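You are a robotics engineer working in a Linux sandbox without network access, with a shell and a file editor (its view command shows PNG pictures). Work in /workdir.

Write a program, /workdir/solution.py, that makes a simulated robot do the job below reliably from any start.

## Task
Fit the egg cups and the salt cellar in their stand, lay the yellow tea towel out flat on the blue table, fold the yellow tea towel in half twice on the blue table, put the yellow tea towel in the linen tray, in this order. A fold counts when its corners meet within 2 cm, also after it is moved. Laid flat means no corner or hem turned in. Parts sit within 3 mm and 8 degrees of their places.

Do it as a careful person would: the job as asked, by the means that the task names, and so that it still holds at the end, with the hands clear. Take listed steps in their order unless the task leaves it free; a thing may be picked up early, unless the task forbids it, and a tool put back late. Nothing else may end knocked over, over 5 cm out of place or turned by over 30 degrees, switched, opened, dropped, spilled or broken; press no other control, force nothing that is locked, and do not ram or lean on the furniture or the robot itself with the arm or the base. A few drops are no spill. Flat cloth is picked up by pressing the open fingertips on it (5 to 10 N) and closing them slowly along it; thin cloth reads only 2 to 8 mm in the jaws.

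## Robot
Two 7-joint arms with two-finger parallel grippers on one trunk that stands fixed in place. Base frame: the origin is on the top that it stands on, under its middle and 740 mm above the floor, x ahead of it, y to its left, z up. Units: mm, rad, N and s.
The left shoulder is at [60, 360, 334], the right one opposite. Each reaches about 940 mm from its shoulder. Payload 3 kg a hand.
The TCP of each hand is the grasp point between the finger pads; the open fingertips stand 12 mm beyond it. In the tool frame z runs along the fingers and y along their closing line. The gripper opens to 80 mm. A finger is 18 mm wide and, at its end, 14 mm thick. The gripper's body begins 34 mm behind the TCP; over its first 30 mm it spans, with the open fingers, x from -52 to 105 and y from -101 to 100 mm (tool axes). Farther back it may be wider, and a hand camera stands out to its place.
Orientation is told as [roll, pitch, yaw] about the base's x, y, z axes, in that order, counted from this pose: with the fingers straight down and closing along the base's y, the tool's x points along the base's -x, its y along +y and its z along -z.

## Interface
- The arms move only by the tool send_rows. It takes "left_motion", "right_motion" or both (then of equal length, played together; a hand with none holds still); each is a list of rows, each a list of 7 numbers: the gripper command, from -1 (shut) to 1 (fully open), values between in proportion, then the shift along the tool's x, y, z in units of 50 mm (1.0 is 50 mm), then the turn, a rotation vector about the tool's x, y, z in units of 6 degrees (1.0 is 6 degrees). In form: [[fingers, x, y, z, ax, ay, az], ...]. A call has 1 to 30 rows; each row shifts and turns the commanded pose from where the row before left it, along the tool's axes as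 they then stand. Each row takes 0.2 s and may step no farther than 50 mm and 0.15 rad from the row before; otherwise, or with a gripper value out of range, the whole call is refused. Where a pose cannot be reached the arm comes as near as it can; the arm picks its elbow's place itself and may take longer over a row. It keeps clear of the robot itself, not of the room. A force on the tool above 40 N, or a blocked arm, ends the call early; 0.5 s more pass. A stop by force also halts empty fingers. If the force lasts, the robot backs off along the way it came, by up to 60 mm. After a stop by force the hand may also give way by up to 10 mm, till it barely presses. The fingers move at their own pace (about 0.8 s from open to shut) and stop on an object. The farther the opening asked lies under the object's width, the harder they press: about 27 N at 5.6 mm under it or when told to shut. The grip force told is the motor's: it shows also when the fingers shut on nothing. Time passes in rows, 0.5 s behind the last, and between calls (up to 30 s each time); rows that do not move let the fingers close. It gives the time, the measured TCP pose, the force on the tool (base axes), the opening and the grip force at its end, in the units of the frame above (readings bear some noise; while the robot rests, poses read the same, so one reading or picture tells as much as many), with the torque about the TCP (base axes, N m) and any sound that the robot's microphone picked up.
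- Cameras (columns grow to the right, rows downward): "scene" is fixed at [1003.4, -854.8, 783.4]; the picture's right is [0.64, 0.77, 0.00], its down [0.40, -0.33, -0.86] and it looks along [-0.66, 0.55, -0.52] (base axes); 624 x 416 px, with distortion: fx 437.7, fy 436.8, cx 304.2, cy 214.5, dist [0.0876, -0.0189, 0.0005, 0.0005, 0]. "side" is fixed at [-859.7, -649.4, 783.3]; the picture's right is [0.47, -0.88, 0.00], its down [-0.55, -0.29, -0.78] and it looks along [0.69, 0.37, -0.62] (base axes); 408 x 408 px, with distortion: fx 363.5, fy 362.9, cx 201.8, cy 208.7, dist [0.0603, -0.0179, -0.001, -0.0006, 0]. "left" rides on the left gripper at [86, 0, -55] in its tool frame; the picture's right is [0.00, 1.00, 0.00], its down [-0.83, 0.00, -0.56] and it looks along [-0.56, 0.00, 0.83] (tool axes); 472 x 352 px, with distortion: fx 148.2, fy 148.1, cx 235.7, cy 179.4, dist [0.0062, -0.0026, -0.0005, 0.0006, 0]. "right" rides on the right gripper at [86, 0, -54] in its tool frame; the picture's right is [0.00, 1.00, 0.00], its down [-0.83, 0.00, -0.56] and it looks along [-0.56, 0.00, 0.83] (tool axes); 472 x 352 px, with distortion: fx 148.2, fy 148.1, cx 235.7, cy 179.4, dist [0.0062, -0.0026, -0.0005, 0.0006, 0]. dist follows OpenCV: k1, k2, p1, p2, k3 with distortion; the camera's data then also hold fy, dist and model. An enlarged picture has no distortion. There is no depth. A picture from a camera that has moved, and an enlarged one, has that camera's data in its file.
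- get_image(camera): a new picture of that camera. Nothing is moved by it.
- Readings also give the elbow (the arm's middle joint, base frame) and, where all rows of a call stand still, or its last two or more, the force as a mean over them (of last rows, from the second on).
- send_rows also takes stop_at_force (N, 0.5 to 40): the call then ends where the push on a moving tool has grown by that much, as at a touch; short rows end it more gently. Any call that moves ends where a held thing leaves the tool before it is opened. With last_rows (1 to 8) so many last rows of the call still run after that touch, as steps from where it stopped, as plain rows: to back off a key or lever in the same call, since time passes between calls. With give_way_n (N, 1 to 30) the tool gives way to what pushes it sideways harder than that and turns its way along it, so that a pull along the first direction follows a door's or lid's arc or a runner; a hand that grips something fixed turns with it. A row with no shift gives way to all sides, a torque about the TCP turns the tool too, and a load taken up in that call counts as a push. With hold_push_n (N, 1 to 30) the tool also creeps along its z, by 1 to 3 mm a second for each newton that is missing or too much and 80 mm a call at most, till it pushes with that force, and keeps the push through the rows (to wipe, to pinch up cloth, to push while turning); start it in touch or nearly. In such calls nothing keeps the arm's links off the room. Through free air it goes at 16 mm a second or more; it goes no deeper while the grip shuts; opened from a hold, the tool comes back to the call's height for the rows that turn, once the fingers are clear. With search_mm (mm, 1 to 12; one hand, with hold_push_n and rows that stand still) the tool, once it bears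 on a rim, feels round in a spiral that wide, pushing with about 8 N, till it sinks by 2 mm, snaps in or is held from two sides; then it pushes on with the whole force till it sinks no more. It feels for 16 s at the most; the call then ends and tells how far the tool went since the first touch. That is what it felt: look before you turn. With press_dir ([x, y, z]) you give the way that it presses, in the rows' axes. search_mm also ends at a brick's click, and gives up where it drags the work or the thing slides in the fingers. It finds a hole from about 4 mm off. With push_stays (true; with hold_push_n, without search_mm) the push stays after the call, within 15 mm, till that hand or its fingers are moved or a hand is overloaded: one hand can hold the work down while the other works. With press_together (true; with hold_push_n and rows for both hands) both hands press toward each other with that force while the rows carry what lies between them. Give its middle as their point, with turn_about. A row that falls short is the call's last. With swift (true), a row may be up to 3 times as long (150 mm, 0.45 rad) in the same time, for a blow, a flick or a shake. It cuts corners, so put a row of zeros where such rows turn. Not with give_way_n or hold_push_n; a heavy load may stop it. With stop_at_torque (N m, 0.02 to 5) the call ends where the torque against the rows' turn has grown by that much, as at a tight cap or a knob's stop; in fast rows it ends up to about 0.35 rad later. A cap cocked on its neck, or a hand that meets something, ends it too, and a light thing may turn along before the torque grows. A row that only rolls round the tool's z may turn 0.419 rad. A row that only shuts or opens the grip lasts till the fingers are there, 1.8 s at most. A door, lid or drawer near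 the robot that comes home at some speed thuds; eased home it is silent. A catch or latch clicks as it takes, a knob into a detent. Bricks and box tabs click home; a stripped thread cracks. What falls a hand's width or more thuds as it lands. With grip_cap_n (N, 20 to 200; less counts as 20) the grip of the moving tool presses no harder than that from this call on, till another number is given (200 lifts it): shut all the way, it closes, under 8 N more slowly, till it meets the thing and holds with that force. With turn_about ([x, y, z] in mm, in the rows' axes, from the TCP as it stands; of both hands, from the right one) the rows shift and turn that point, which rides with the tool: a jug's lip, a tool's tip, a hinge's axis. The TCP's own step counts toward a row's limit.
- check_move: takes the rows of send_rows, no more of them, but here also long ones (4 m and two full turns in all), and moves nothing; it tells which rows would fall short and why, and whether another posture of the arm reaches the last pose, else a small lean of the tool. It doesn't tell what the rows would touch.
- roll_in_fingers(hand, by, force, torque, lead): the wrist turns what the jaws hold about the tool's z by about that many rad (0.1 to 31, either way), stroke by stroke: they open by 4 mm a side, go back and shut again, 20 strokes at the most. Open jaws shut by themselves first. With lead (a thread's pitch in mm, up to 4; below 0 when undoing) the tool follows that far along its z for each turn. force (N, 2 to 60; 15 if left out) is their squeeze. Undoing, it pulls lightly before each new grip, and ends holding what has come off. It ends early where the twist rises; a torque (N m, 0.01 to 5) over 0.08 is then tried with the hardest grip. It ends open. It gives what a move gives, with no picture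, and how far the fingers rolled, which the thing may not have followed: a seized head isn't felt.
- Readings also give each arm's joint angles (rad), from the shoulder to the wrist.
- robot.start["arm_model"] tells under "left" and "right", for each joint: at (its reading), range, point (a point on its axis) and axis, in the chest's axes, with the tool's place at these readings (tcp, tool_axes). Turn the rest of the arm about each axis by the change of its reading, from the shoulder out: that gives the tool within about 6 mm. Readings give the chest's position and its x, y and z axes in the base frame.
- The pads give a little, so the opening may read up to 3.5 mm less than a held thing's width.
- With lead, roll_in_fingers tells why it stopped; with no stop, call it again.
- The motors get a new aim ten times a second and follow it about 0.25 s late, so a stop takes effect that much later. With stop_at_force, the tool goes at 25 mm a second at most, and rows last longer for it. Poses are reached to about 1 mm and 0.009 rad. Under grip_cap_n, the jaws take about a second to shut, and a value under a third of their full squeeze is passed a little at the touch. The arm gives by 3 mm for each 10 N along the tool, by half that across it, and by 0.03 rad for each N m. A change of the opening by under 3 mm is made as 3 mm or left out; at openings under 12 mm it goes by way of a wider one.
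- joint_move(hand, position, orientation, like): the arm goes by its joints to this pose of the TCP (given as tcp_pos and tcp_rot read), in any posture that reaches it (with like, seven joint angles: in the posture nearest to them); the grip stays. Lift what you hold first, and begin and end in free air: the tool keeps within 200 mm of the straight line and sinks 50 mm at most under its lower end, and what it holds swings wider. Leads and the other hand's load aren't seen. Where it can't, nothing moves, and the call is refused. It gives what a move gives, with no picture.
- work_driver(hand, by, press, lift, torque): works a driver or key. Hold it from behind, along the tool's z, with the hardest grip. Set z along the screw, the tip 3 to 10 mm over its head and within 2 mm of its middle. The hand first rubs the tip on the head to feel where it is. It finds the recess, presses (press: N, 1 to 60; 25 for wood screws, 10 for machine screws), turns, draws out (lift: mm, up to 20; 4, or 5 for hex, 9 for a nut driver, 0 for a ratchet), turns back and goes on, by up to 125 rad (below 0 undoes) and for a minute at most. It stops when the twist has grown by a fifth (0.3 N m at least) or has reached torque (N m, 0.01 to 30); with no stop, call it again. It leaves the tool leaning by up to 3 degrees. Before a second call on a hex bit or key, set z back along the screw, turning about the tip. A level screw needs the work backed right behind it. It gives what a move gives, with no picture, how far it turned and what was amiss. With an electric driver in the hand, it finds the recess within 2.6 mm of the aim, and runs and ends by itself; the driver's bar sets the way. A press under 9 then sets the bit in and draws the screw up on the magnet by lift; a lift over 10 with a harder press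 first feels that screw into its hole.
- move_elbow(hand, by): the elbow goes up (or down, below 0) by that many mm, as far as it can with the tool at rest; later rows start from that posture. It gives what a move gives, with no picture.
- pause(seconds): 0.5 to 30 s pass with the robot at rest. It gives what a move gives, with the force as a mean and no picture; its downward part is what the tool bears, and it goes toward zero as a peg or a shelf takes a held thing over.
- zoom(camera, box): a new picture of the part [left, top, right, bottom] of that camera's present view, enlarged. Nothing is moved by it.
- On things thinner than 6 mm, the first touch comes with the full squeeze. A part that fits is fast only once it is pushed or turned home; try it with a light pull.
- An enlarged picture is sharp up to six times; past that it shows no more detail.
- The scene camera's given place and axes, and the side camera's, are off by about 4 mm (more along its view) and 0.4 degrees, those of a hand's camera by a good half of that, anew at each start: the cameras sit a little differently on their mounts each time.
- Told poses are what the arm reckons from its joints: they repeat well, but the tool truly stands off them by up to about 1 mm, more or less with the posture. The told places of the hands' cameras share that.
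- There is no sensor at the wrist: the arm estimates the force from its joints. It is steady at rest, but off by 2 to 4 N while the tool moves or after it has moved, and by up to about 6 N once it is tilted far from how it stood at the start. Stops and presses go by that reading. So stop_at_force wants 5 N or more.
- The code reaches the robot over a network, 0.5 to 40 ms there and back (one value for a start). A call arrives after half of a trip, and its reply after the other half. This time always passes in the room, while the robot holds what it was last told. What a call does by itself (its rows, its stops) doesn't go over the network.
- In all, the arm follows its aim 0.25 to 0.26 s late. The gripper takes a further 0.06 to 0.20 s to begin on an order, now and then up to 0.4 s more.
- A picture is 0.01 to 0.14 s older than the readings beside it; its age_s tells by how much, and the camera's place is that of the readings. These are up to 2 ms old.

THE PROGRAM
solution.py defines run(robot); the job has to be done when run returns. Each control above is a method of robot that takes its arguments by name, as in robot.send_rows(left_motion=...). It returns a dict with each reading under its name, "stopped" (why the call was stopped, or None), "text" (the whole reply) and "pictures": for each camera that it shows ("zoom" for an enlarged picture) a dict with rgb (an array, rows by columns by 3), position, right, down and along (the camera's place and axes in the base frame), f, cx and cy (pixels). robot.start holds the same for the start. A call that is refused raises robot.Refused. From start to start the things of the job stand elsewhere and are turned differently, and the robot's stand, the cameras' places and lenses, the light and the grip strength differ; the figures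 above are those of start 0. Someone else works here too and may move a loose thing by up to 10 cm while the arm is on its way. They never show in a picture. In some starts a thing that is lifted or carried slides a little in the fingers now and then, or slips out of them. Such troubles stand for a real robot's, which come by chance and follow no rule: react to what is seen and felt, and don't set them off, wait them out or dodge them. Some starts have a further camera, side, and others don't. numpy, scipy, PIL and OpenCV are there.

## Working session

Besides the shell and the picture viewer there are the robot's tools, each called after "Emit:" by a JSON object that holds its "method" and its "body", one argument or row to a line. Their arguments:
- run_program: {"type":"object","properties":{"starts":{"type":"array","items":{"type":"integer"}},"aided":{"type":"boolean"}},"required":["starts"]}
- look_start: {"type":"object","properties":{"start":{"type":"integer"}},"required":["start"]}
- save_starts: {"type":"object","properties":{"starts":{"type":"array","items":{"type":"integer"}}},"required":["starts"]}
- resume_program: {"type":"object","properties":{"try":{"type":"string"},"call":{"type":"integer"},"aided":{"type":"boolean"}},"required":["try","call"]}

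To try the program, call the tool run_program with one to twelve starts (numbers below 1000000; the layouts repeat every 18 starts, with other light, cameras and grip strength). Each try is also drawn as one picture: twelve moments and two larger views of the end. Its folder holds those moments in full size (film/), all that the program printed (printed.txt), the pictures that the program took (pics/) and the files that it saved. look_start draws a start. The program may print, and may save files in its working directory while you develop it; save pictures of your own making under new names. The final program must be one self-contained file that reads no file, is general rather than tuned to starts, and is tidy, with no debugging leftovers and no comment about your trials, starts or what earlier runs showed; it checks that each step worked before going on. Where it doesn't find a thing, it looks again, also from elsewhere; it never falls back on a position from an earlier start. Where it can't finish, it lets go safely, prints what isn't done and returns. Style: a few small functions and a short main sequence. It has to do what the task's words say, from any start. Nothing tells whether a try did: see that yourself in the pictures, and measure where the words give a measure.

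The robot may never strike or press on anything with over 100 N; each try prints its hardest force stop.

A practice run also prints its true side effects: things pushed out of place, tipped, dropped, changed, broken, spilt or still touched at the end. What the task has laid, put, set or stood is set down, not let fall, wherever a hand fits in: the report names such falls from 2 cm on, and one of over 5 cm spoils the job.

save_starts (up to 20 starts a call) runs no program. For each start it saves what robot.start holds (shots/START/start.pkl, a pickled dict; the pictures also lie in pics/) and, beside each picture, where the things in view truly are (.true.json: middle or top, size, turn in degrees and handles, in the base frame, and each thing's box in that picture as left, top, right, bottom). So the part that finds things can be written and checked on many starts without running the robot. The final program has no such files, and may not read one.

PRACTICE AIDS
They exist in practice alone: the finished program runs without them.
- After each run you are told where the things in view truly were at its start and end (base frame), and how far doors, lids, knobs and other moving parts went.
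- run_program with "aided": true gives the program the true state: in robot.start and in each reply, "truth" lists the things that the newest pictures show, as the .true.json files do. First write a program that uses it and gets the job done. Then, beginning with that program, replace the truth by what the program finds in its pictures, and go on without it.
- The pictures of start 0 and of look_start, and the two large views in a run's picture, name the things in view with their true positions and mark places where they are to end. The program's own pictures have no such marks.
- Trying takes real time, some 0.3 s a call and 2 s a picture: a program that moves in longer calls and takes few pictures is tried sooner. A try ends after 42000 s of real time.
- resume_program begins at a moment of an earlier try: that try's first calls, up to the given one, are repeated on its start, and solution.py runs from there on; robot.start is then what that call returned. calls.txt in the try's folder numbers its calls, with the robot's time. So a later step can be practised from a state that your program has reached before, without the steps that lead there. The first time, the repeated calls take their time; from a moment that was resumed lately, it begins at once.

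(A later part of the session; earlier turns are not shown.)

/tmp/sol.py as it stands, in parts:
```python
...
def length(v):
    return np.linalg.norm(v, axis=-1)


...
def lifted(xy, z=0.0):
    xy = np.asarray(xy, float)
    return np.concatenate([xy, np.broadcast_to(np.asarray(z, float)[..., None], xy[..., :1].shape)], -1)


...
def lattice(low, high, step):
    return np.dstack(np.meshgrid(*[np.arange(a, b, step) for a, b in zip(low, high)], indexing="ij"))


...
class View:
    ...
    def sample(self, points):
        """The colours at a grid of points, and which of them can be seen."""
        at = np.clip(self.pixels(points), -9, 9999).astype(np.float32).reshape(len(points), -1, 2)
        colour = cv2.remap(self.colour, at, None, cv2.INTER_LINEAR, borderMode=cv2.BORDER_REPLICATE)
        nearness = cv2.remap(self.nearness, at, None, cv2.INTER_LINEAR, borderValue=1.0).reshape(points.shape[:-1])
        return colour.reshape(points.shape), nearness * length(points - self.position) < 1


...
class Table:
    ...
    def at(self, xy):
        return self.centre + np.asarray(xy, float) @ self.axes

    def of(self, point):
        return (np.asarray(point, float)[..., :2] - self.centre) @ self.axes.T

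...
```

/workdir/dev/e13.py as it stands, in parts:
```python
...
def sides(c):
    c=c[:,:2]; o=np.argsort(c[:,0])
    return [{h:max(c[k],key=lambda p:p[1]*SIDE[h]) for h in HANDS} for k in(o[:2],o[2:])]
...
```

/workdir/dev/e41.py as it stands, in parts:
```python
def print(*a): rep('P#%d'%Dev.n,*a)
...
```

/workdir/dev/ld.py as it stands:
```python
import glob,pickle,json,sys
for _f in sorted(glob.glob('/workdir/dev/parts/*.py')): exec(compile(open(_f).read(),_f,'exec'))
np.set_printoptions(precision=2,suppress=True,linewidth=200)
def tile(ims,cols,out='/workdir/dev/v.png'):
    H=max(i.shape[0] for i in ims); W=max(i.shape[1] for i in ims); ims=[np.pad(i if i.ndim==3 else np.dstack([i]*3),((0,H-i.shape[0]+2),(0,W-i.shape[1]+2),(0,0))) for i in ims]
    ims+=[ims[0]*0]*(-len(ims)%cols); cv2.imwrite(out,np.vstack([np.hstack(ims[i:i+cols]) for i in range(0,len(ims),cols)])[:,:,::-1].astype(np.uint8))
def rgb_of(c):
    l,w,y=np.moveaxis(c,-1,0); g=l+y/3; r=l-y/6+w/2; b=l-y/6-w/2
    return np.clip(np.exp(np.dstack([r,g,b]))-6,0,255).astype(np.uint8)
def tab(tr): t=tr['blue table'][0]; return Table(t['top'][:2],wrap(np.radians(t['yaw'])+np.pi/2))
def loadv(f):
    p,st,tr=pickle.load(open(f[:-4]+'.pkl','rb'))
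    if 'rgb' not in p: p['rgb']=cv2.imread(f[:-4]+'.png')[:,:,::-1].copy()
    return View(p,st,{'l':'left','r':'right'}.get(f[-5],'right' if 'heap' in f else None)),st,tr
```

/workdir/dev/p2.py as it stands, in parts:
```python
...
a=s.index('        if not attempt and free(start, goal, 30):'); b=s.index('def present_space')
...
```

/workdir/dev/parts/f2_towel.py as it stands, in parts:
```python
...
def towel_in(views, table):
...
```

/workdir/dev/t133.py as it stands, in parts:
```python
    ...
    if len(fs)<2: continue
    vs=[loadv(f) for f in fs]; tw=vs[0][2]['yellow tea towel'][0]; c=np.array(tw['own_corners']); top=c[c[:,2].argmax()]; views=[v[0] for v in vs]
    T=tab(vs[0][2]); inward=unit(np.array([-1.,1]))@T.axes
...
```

```bash
cd /workdir/dev; grep -hE '^(F2|stroked|DR|intray|CHECK|folds|the folds)' ../runs/099_start{205,279,282,285,288,293,295}/rep.txt | uniq -w 30; grep -B1 -h '^F2' ../runs/099_start282/rep.txt | head -2; cat parts/f1_tray.py; grep -hE '^(intray|CHECK)' ../runs/09[35]_*/rep.txt ../runs/088*/rep.txt | paste - - | cut -c1-150 | awk 'NR%2==1' | head -40
```

```text
F2 G11 x[0,1,-5,1] y[0,-8,-3,1] z[1,5,10,10]
stroked G10 x[0,1,-5,1] y[0,-8,-3,1] z[1,5,9,9] [360,268,6]
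DR G10 x[0,2,-4,2] y[0,-8,-3,1] z[1,3,8,8] [[141,237],[163,61]]
intray [183,252,180,253] m2 curl[3,9,3,4] [-126,-78] [132,106]
CHECK G20 x[0,0,-13,6] y[0,3,12,7] z[6,8,12,13]
folds ok
F2 G18 x[0,3,5,0] y[0,-9,-5,-17] z[3,4,7,9]
DR G19 x[0,7,3,5] y[0,-3,-6,-15] z[-12,-9,-9,-1] [[155,200],[166,27]]
intray [179,249,177,252] m3 curl[5,4,3,4] [-125,-89] [132,96]
CHECK G12 x[0,4,8,-4] y[0,1,5,7] z[6,8,9,11]
folds ok
F2 G38 x[0,-1,16,6] y[0,7,-13,4] z[1,1,29,30]
stroked G30 x[0,-2,11,15] y[0,8,7,-16] z[1,2,9,10] [359,218,6]
DR G30 x[0,-4,17,6] y[0,7,-13,14] z[1,2,11,12] [[111,184],[170,10]]
intray [181,256,181,257] m1 curl[2,2,3,3] [-140,-89] [120,98]
CHECK G17 x[0,8,8,8] y[0,1,1,4] z[6,6,8,21]
folds ok
F2 G10 x[0,3,9,4] y[0,-1,-1,0] z[3,4,6,9]
DR G12 x[0,4,10,10] y[0,-1,1,-1] z[2,3,5,8] [[136,177],[164,6]]
intray [183,256,180,260] m2 curl[1,3,2,1] [-134,-74] [130,114]
CHECK G10 x[0,3,6,4] y[0,0,2,5] z[10,12,12,18]
folds ok
F2 G18 x[0,1,14,9] y[0,0,-8,-6] z[1,3,9,10]
stroked G17 x[0,1,14,10] y[0,0,-8,-6] z[1,3,4,6] [364,207,4]
DR G16 x[0,1,15,14] y[0,1,-6,-6] z[1,3,3,5] [[130,169],[160,-5]]
intray [179,254,177,258] m1 curl[2,2,4,3] [-140,-89] [128,97]
CHECK G9 x[0,2,2,0] y[0,-2,4,6] z[7,9,10,12]
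folds ok
F2 G9 x[0,-1,6,1] y[0,0,-4,-4] z[1,3,3,6]
DR G14 x[0,-1,6,10] y[0,0,-2,-9] z[1,2,3,5] [[136,187],[166,14]]
intray [179,252,179,256] m1 curl[2,0,1,3] [-128,-84] [132,100]
CHECK G8 x[0,4,5,-1] y[0,0,4,4] z[6,8,9,11]
folds ok
F2 G16 x[0,-1,11,6] y[0,-5,-6,-6] z[3,10,13,14]
stroked G15 x[0,-1,11,6] y[0,-5,-5,-5] z[2,9,11,12] [358,260,8]
sv#387 A0.25 [184,258,174,243] m3
F2 G38 x[0,-1,16,6] y[0,7,-13,4] z[1,1,29,30]


# ---------------------------------------------------------------- moving the tray

TRAY_ASIDE = np.array([180.0, 508.0, 0.0])
TRAY_FLOOR = 5.0


def see_tray(rig, table):
    """Looks down on the tray, from further places if it is not where it was."""
    centre, angle = table.tray
    for spot, reach in ((centre, 170), ((150.0, 380.0), 240), ((150.0, 150.0), 240)):
        if hover(rig, table, "left", np.maximum(spot, (120, 0)), 350, -np.pi / 2):
            view = look(rig, "left", square(table.at(spot), 90 + reach, 15))
            found = TRAY.fit([view], table.at(centre), angle + table.angle)
            if found[2] < 0.6:
                found = TRAY.find([view], lambda grid, _: length(table.of(grid) - spot) < reach)
            if found[2] > 0.4:
                table.tray = table.of(found[0]), wrap(found[1] - table.angle, 0.7, np.pi)
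                return view
    raise Trouble("the tray is not to be seen")


def rim_poses(table, places):
    """The left hand's poses on the rim of a long side while the tray goes through places: x, y and turn."""
    options = []
    for turn, pitch, along in itertools.product((0.0, np.pi), (0.0, 0.15, -0.2, -0.4), (0.0, 40.0, 80.0)):
        points = table.at([place[:2] + turned((along, -113.0), place[2]) for place in places])
        yaws = places[:, 2] + table.angle + turn
        middles = bearing("left", points) - 0.785
        yaws = yaws + 2 * np.pi * np.round((middles - yaws).mean() / (2 * np.pi))
        poses = np.array([pitched(point, 29.0, yaw, pitch) for point, yaw in zip(points, yaws)])
        crowding = 45 - gap(hand_balls(poses[:, :3], axes_of(poses)), np.vstack([MAST_BALLS, foot_balls("left")]))
        cost = strain("left", poses) + np.maximum(0, crowding) + 200 * np.maximum(0, abs(yaws - middles) - 2.4)
        options.append((cost.max() + 20 * abs(pitch) + along / 10, poses))
    return min(options, key=lambda option: option[0])[1]


def slide_tray(rig, table, *places):
    """Takes the tray by its rim and slides it through places, as often as it takes to get it to the last one."""
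    hand = "left"
    rest(rig, table, "right")
    for _ in range(5):
        see_tray(rig, table)
        miss = np.r_[table.tray] - places[-1]
        if length(miss[:2]) < 15 and abs(miss[2]) < 0.08:
            return
        places = places if length(miss[:2]) > 60 else places[-1:]
        corners = np.array([np.r_[table.tray], *places])
        way = np.vstack([np.linspace(a, b, 4, endpoint=False) for a, b in zip(corners, corners[1:])] + [corners[-1]])
        poses = rim_poses(table, way)
        joints, costs = present_space(rig, table, hand).best_postures(shifted(poses[0], dz=100)[None, None])
        if not np.isfinite(costs[0]) or not travel(rig, table, hand, joints[0]):
            break
        poses[:, 3] += wrap(poses[0, 3], rig.aim[hand][3]) - poses[0, 3]
        rig.opening[hand] = 32.0
        rig.go({hand: [shifted(poses[0], dz=23)]}, step=18.0)
        if not rig.move({hand: [poses[0]]}, stop_at_force=10.0):
            rig.grip([hand], 0.0)
            if rig.holds(hand):
                rig.move({hand: list(poses[1:])}, step=16.0)
                table.tray = (way[k := length(poses - rig.aim[hand]).argmin(), :2], way[k, 2])
            rig.aim[hand] = rig.measured(hand)
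            rig.grip([hand], 20.0)
        rig.rise([hand], 130, step=26.0)
    raise Trouble("the tray cannot be brought to its place")
intray [179,254,180,261] m3 curl[3,16,13,5] [-143,-89] [121,100]	CHECK G19 x[0,3,-7,2] y[0,3,13,18] z[6,8,12,12]
CHECK G14 x[0,10,11,12] y[0,-1,3,5] z[6,7,9,10]	intray [176,262,178,272] m10 curl[5,5,20,8] [-143,-95] [140,94]
CHECK G11 x[0,7,8,4] y[0,-3,5,6] z[6,9,10,15]	intray [180,262,177,270] m8 curl[3,5,10,0] [-137,-92] [140,92]
CHECK G19 x[0,2,-2,-1] y[0,13,15,6] z[6,17,17,19]	intray [178,253,178,258] m3 curl[2,5,8,6] [-116,-101] [156,98]
CHECK G12 x[0,3,0,-6] y[0,-2,4,4] z[6,8,10,12]	intray [176,252,176,251] m3 curl[3,6,6,14] [-143,-77] [118,102]
intray [175,258,173,265] m6 curl[1,4,10,3] [-128,-106] [145,82]	CHECK G9 x[0,3,-1,-2] y[0,-1,-1,2] z[6,11,13,15]
intray [179,256,177,261] m3 curl[3,5,7,2] [-126,-92] [138,90]	CHECK G12 x[0,3,-1,0] y[0,-1,8,-3] z[6,7,13,14]
intray [186,255,178,254] m3 curl[3,2,3,5] [-137,-96] [128,104]	CHECK G16 x[0,9,13,9] y[0,1,7,12] z[6,7,8,11]
intray [178,253,175,255] m3 curl[3,1,7,4] [-137,-84] [124,94]	CHECK G11 x[0,6,8,2] y[0,0,7,6] z[6,7,8,15]
intray [19,133,33,138] m103 curl[0,8,12,0] [-76,-178] [74,-140]	intray [185,256,179,259] m3 curl[1,2,3,1] [-138,-83] [124,106]
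CHECK G15 x[0,-2,4,6] y[0,-9,-10,-4] z[6,9,13,19]	intray [183,263,181,263] m4 curl[3,2,2,3] [-144,-86] [124,98]
CHECK G8 x[0,-1,-1,-4] y[0,-2,-1,3] z[6,8,9,12]	intray [181,253,177,257] m2 curl[5,3,3,2] [-132,-70] [128,116]
CHECK G15 x[0,-2,5,10] y[0,-9,-11,-9] z[6,7,10,13]	intray [178,259,186,265] m6 curl[3,9,15,3] [-146,-101] [127,90]
intray [183,257,180,260] m2 curl[2,2,3,1] [-140,-88] [126,102]	CHECK G12 x[0,6,9,-1] y[0,-1,7,5] z[6,8,10,14]
intray [37,278,8,280] m87 curl[6,6,5,8] [-83,-178] [205,-136]	intray [183,258,180,260] m2 curl[2,5,3,3] [-132,-82] [130,104]
CHECK G14 x[0,4,6,8] y[0,-2,8,-6] z[6,11,12,12]	intray [181,255,176,256] m1 curl[1,4,2,3] [-138,-83] [124,104]
CHECK G10 x[0,1,7,9] y[0,-4,-5,1] z[6,8,9,11]	intray [183,256,182,260] m2 curl[4,3,2,10] [-143,-80] [121,112]
CHECK G25 x[0,16,-1,15] y[0,-17,-8,-15] z[6,7,8,19]	intray [184,256,178,256] m3 curl[3,3,2,2] [-137,-88] [132,104]
CHECK G13 x[0,-1,4,3] y[0,-6,-8,4] z[8,11,14,16]	intray [5,132,21,124] m110 curl[3,13,20,5] [-149,-178] [-6,-143]
intray [187,258,176,258] m4 curl[4,12,1,4] [-119,-90] [148,100]	CHECK G16 x[0,2,2,6] y[0,-4,-9,6] z[6,7,8,11]
intray [174,256,177,260] m3 curl[5,4,19,7] [-143,-86] [142,100]	CHECK G10 x[0,5,-2,7] y[0,-3,0,0] z[12,13,14,19]
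intray [182,257,176,264] m5 curl[9,6,30,21] [-137,-106] [148,100]	CHECK G32 x[0,6,22,24] y[0,-1,3,10] z[6,8,10,25]
intray [178,260,180,267] m6 curl[2,4,12,13] [-136,-107] [138,96]	CHECK G30 x[0,16,4,25] y[0,-3,0,3] z[6,11,16,22]
intray [180,259,179,266] m5 curl[4,4,6,1] [-140,-96] [139,92]	CHECK G13 x[0,-3,7,7] y[0,-1,-3,3] z[7,9,11,17]
intray [179,257,178,260] m2 curl[2,6,5,1] [-119,-100] [148,88]	CHECK G13 x[0,-2,8,9] y[0,-1,-2,1] z[6,8,9,14]
intray [178,253,170,255] m4 curl[7,13,2,1] [-119,-100] [148,92]	CHECK G10 x[0,-2,4,5] y[0,-1,-3,2] z[6,8,10,15]
intray [180,257,179,264] m5 curl[5,2,1,1] [-134,-98] [139,90]	CHECK G10 x[0,-2,3,0] y[0,-4,-3,6] z[8,10,11,12]
intray [177,254,176,259] m2 curl[8,3,6,2] [-130,-92] [136,98]	CHECK G19 x[0,-1,11,11] y[0,-6,-6,-2] z[6,8,11,21]
intray [178,255,179,255] m3 curl[3,15,8,24] [-136,-83] [126,104]	intray [179,258,176,259] m2 curl[3,1,3,3] [-138,-98] [127,88]
CHECK G8 x[0,-1,1,-2] y[0,-3,2,5] z[6,8,10,11]	intray [180,255,182,261] m3 curl[3,14,7,3] [-131,-98] [136,94]
CHECK G14 x[0,0,11,12] y[0,-3,-6,-2] z[6,10,12,13]	
```

```bash
cd /workdir/dev; cat > t134.py <<'EOF'
from ld import *
R=[]
for d in sorted(glob.glob('../runs/08[78]_start*')+glob.glob('../runs/09[3589]_start*')):
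    fs=sorted(glob.glob(d+'/s*_fold_again_l.png'),key=lambda f:int(f.split('/s')[-1].split('_')[0]))
    for f in fs:
        n=int(f.split('/s')[-1].split('_')[0]); g=glob.glob(d+'/s%02d_fold_again_r.png'%(n+1))
        if not g: continue
        (a,st,tr),(b,_,tr)=loadv(f),loadv(g[0]); T=tab(tr); T.tray=(np.array([180.,508]),0.); T.stand=(np.array([0,-900.]),0.)
        c=np.array(tr['yellow tea towel'][0]['own_corners']); c=np.c_[T.of(c),c[:,2]]; c=c[np.argsort(c[:,2])]; G=length(c[:,None]-c).max()
        if G>100: continue
        p=towel_in([a,b],T); m=c.mean(0)[:2]
        im=rgb_of(a.sample(lifted(T.at(lattice(m-[70,75],m+[35,35],0.7)),4.))[0]).copy()
        for q in c: cv2.circle(im,tuple(((q[:2]-m+[70,75])/.7).astype(int)[::-1].tolist()),2,(0,0,255),-1)
        cv2.putText(im,'%d'%G,(2,14),0,.5,(255,0,0),1)
        R.append((G,d[8:],p.sides.round(),p.curls.round(),np.ptp(c,axis=0).round(),im))
R.sort(key=lambda r:-r[0])
for r in R: print('%d'%r[0],*r[1:5])
tile([r[5] for r in R[:48]],8)
EOF
python3 t134.py
```

```text
Traceback (most recent call last):
  File "/workdir/dev/t134.py", line 18, in <module>
    tile([r[5] for r in R[:48]],8)
    ~~~~^^^^^^^^^^^^^^^^^^^^^^^^^^
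  File "/workdir/dev/ld.py", line 5, in tile
    H=max(i.shape[0] for i in ims); W=max(i.shape[1] for i in ims); ims=[np.pad(i if i.ndim==3 else np.dstack([i]*3),((0,H-i.shape[0]+2),(0,W-i.shape[1]+2),(0,0))) for i in ims]
ValueError: max() iterable argument is empty
```

View /workdir/dev/v.png

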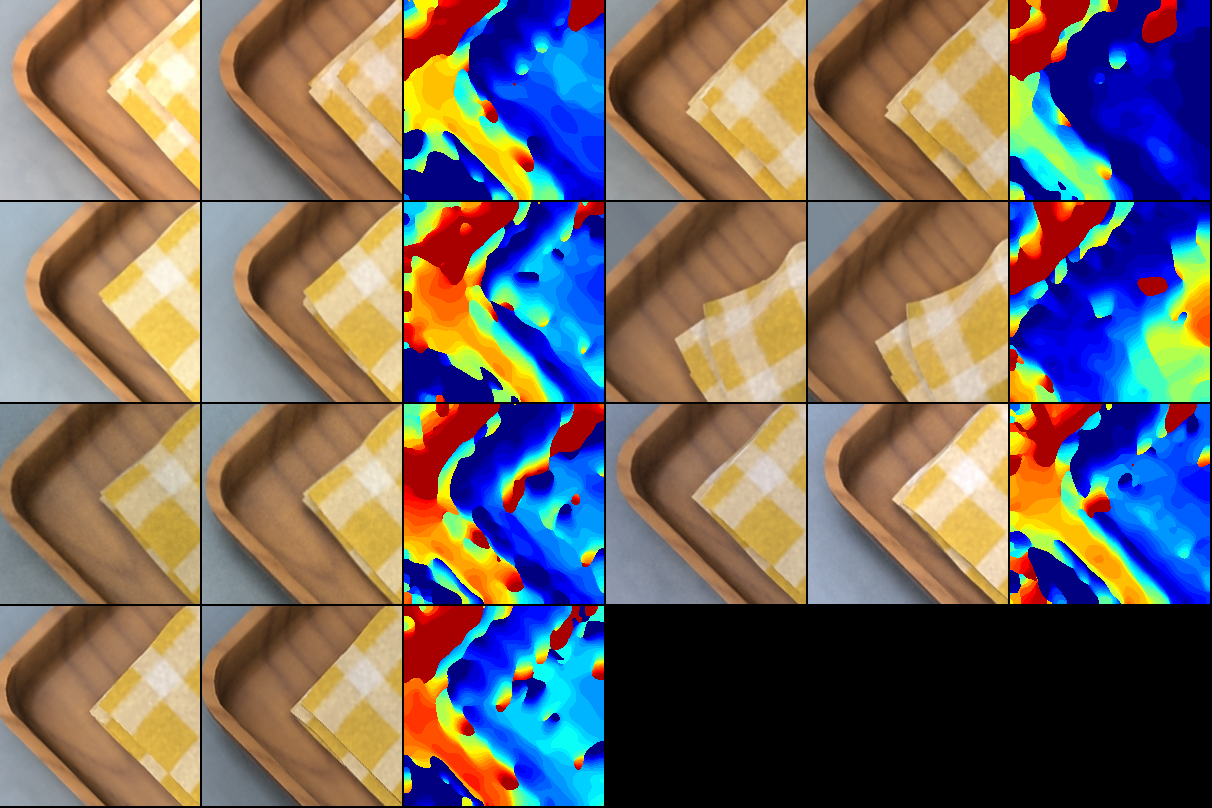

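```bash
cd /workdir/dev; sed -i 's/fold_again/twice_folded/g' t134.py; sed -i "s/        if not g: continue/        if not g or glob.glob(d+'\/s%02d_see_tray_l.png'%(n-1)): continue/" t134.py; python3 t134.py
```

```text
56 087_start219 [179. 271. 191. 262.] [13. 27. 12.  7.] [47. 33.  8.]
38 099_start282 [185. 260. 175. 243.] [ 9. 15.  8. 10.] [17. 20. 29.]
37 099_start284 [173. 246. 178. 240.] [17.  3.  5.  3.] [ 8. 33. 16.]
32 087_start207 [191. 258. 182. 249.] [13.  8.  7.  5.] [21. 23. 11.]
27 087_start212 [162. 259. 167. 252.] [2. 5. 4. 8.] [16. 17. 24.]
26 087_start204 [184. 262. 163. 247.] [10. 12.  8.  5.] [17. 18.  8.]
24 087_start202 [194. 261. 176. 251.] [ 9. 11.  7.  5.] [17.  9. 16.]
22 088_start205 [178. 263. 181. 257.] [ 8.  8. 10.  7.] [ 8. 12. 18.]
22 088_start204 [177. 258. 177. 253.] [7. 5. 6. 7.] [22.  5.  7.]
22 088_start212 [182. 254. 184. 242.] [7. 3. 6. 4.] [11. 14. 16.]
21 095_start261 [188. 259. 177. 255.] [ 5. 13.  5.  4.] [ 7. 15. 14.]
21 087_start210 [175. 263. 177. 258.] [6. 8. 8. 6.] [11.  2. 19.]
20 088_start229 [182. 257. 180. 245.] [ 8. 11. 11.  4.] [ 8. 20.  5.]
20 088_start231 [179. 252. 182. 241.] [5. 3. 5. 8.] [11. 15. 11.]
19 088_start216 [177. 257. 181. 248.] [8. 4. 8. 5.] [10. 16. 10.]
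18 088_start215 [180. 258. 181. 243.] [8. 8. 9. 5.] [ 7. 16. 11.]
18 099_start288 [172. 259. 178. 251.] [13.  9.  7.  6.] [14.  8.  9.]
18 099_start279 [174. 243. 174. 237.] [13.  5.  4.  5.] [ 5. 17.  6.]
17 088_start218 [182. 253. 185. 239.] [7. 5. 7. 6.] [ 5. 14. 12.]
17 093_start236 [180. 261. 175. 248.] [7. 7. 7. 4.] [13. 15.  3.]
17 088_start227 [178. 258. 186. 242.] [ 4. 10.  9.  5.] [ 8. 11. 15.]
16 095_start248 [182. 250. 186. 234.] [13.  6. 10.  8.] [ 8. 13. 11.]
16 088_start226 [181. 259. 184. 242.] [7. 9. 9. 7.] [13. 11.  7.]
15 099_start295 [174. 258. 180. 249.] [11.  8.  4.  6.] [11.  6. 11.]
15 095_start271 [186. 250. 184. 243.] [5. 3. 5. 4.] [ 6. 13.  8.]
15 095_start234 [175. 264. 175. 255.] [ 8. 12.  5.  6.] [11. 11. 13.]
14 093_start239 [180. 262. 184. 245.] [3. 9. 9. 7.] [ 8.  7. 13.]
14 095_start258 [171. 255. 173. 246.] [14.  5.  6.  5.] [ 6. 14.  6.]
14 087_start206 [179. 258. 184. 249.] [10.  4.  5.  5.] [ 8. 12.  8.]
14 093_start251 [173. 261. 181. 248.] [ 6. 10.  8. 10.] [ 6.  9. 12.]
13 093_start247 [178. 263. 179. 253.] [ 8. 10.  7. 11.] [10. 11.  7.]
13 093_start253 [169. 269. 170. 264.] [11. 11.  5.  9.] [13.  6.  5.]
13 093_start234 [180. 260. 181. 250.] [8. 8. 8. 4.] [9. 9. 6.]
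13 088_start235 [179. 250. 182. 239.] [5. 2. 6. 6.] [ 5. 13.  6.]
13 095_start254 [177. 261. 174. 258.] [ 4. 10.  8.  7.] [11. 10.  7.]
12 095_start263 [177. 252. 179. 241.] [8. 1. 8. 6.] [10.  8.  7.]
12 093_start246 [187. 260. 192. 251.] [ 2. 10.  9.  5.] [ 6.  8. 10.]
12 093_start250 [184. 255. 175. 249.] [7. 6. 5. 3.] [ 8. 12.  5.]
12 087_start213 [176. 259. 172. 246.] [8. 2. 6. 5.] [10.  7.  5.]
12 093_start243 [178. 257. 182. 247.] [6. 5. 7. 7.] [ 4.  7. 10.]
12 093_start237 [172. 257. 171. 247.] [10.  2.  6.  5.] [11.  8.  7.]
11 095_start260 [178. 259. 181. 246.] [5. 7. 8. 9.] [11.  8.  6.]
11 088_start220 [179. 260. 180. 252.] [7. 8. 7. 3.] [ 7. 10.  8.]
11 095_start255 [180. 258. 181. 243.] [ 8.  6. 10.  7.] [6. 6. 7.]
11 093_start234 [173. 263. 180. 254.] [7. 7. 8. 5.] [ 8.  5. 10.]
10 099_start205 [174. 261. 179. 252.] [10.  9. 10.  7.] [6. 8. 9.]
10 087_start210 [180. 259. 172. 249.] [11.  5.  7.  4.] [ 7. 10.  7.]
10 087_start209 [179. 259. 182. 251.] [9. 9. 7. 5.] [8. 5. 7.]
9 099_start285 [175. 264. 178. 253.] [6. 4. 6. 5.] [9. 1. 6.]
9 093_start242 [179. 259. 184. 249.] [9. 9. 9. 6.] [5. 6. 7.]
9 095_start257 [171. 246. 173. 238.] [10.  6.  3.  5.] [8. 6. 7.]
8 095_start262 [177. 259. 180. 250.] [13.  7.  7.  9.] [6. 6. 7.]
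8 099_start293 [178. 253. 183. 244.] [11.  1.  4.  7.] [8. 4. 5.]
7 087_start221 [175. 260. 179. 253.] [8. 5. 5. 4.] [7. 5. 7.]
6 093_start247 [176. 261. 171. 260.] [13. 10. 21.  5.] [3. 4. 6.]
```

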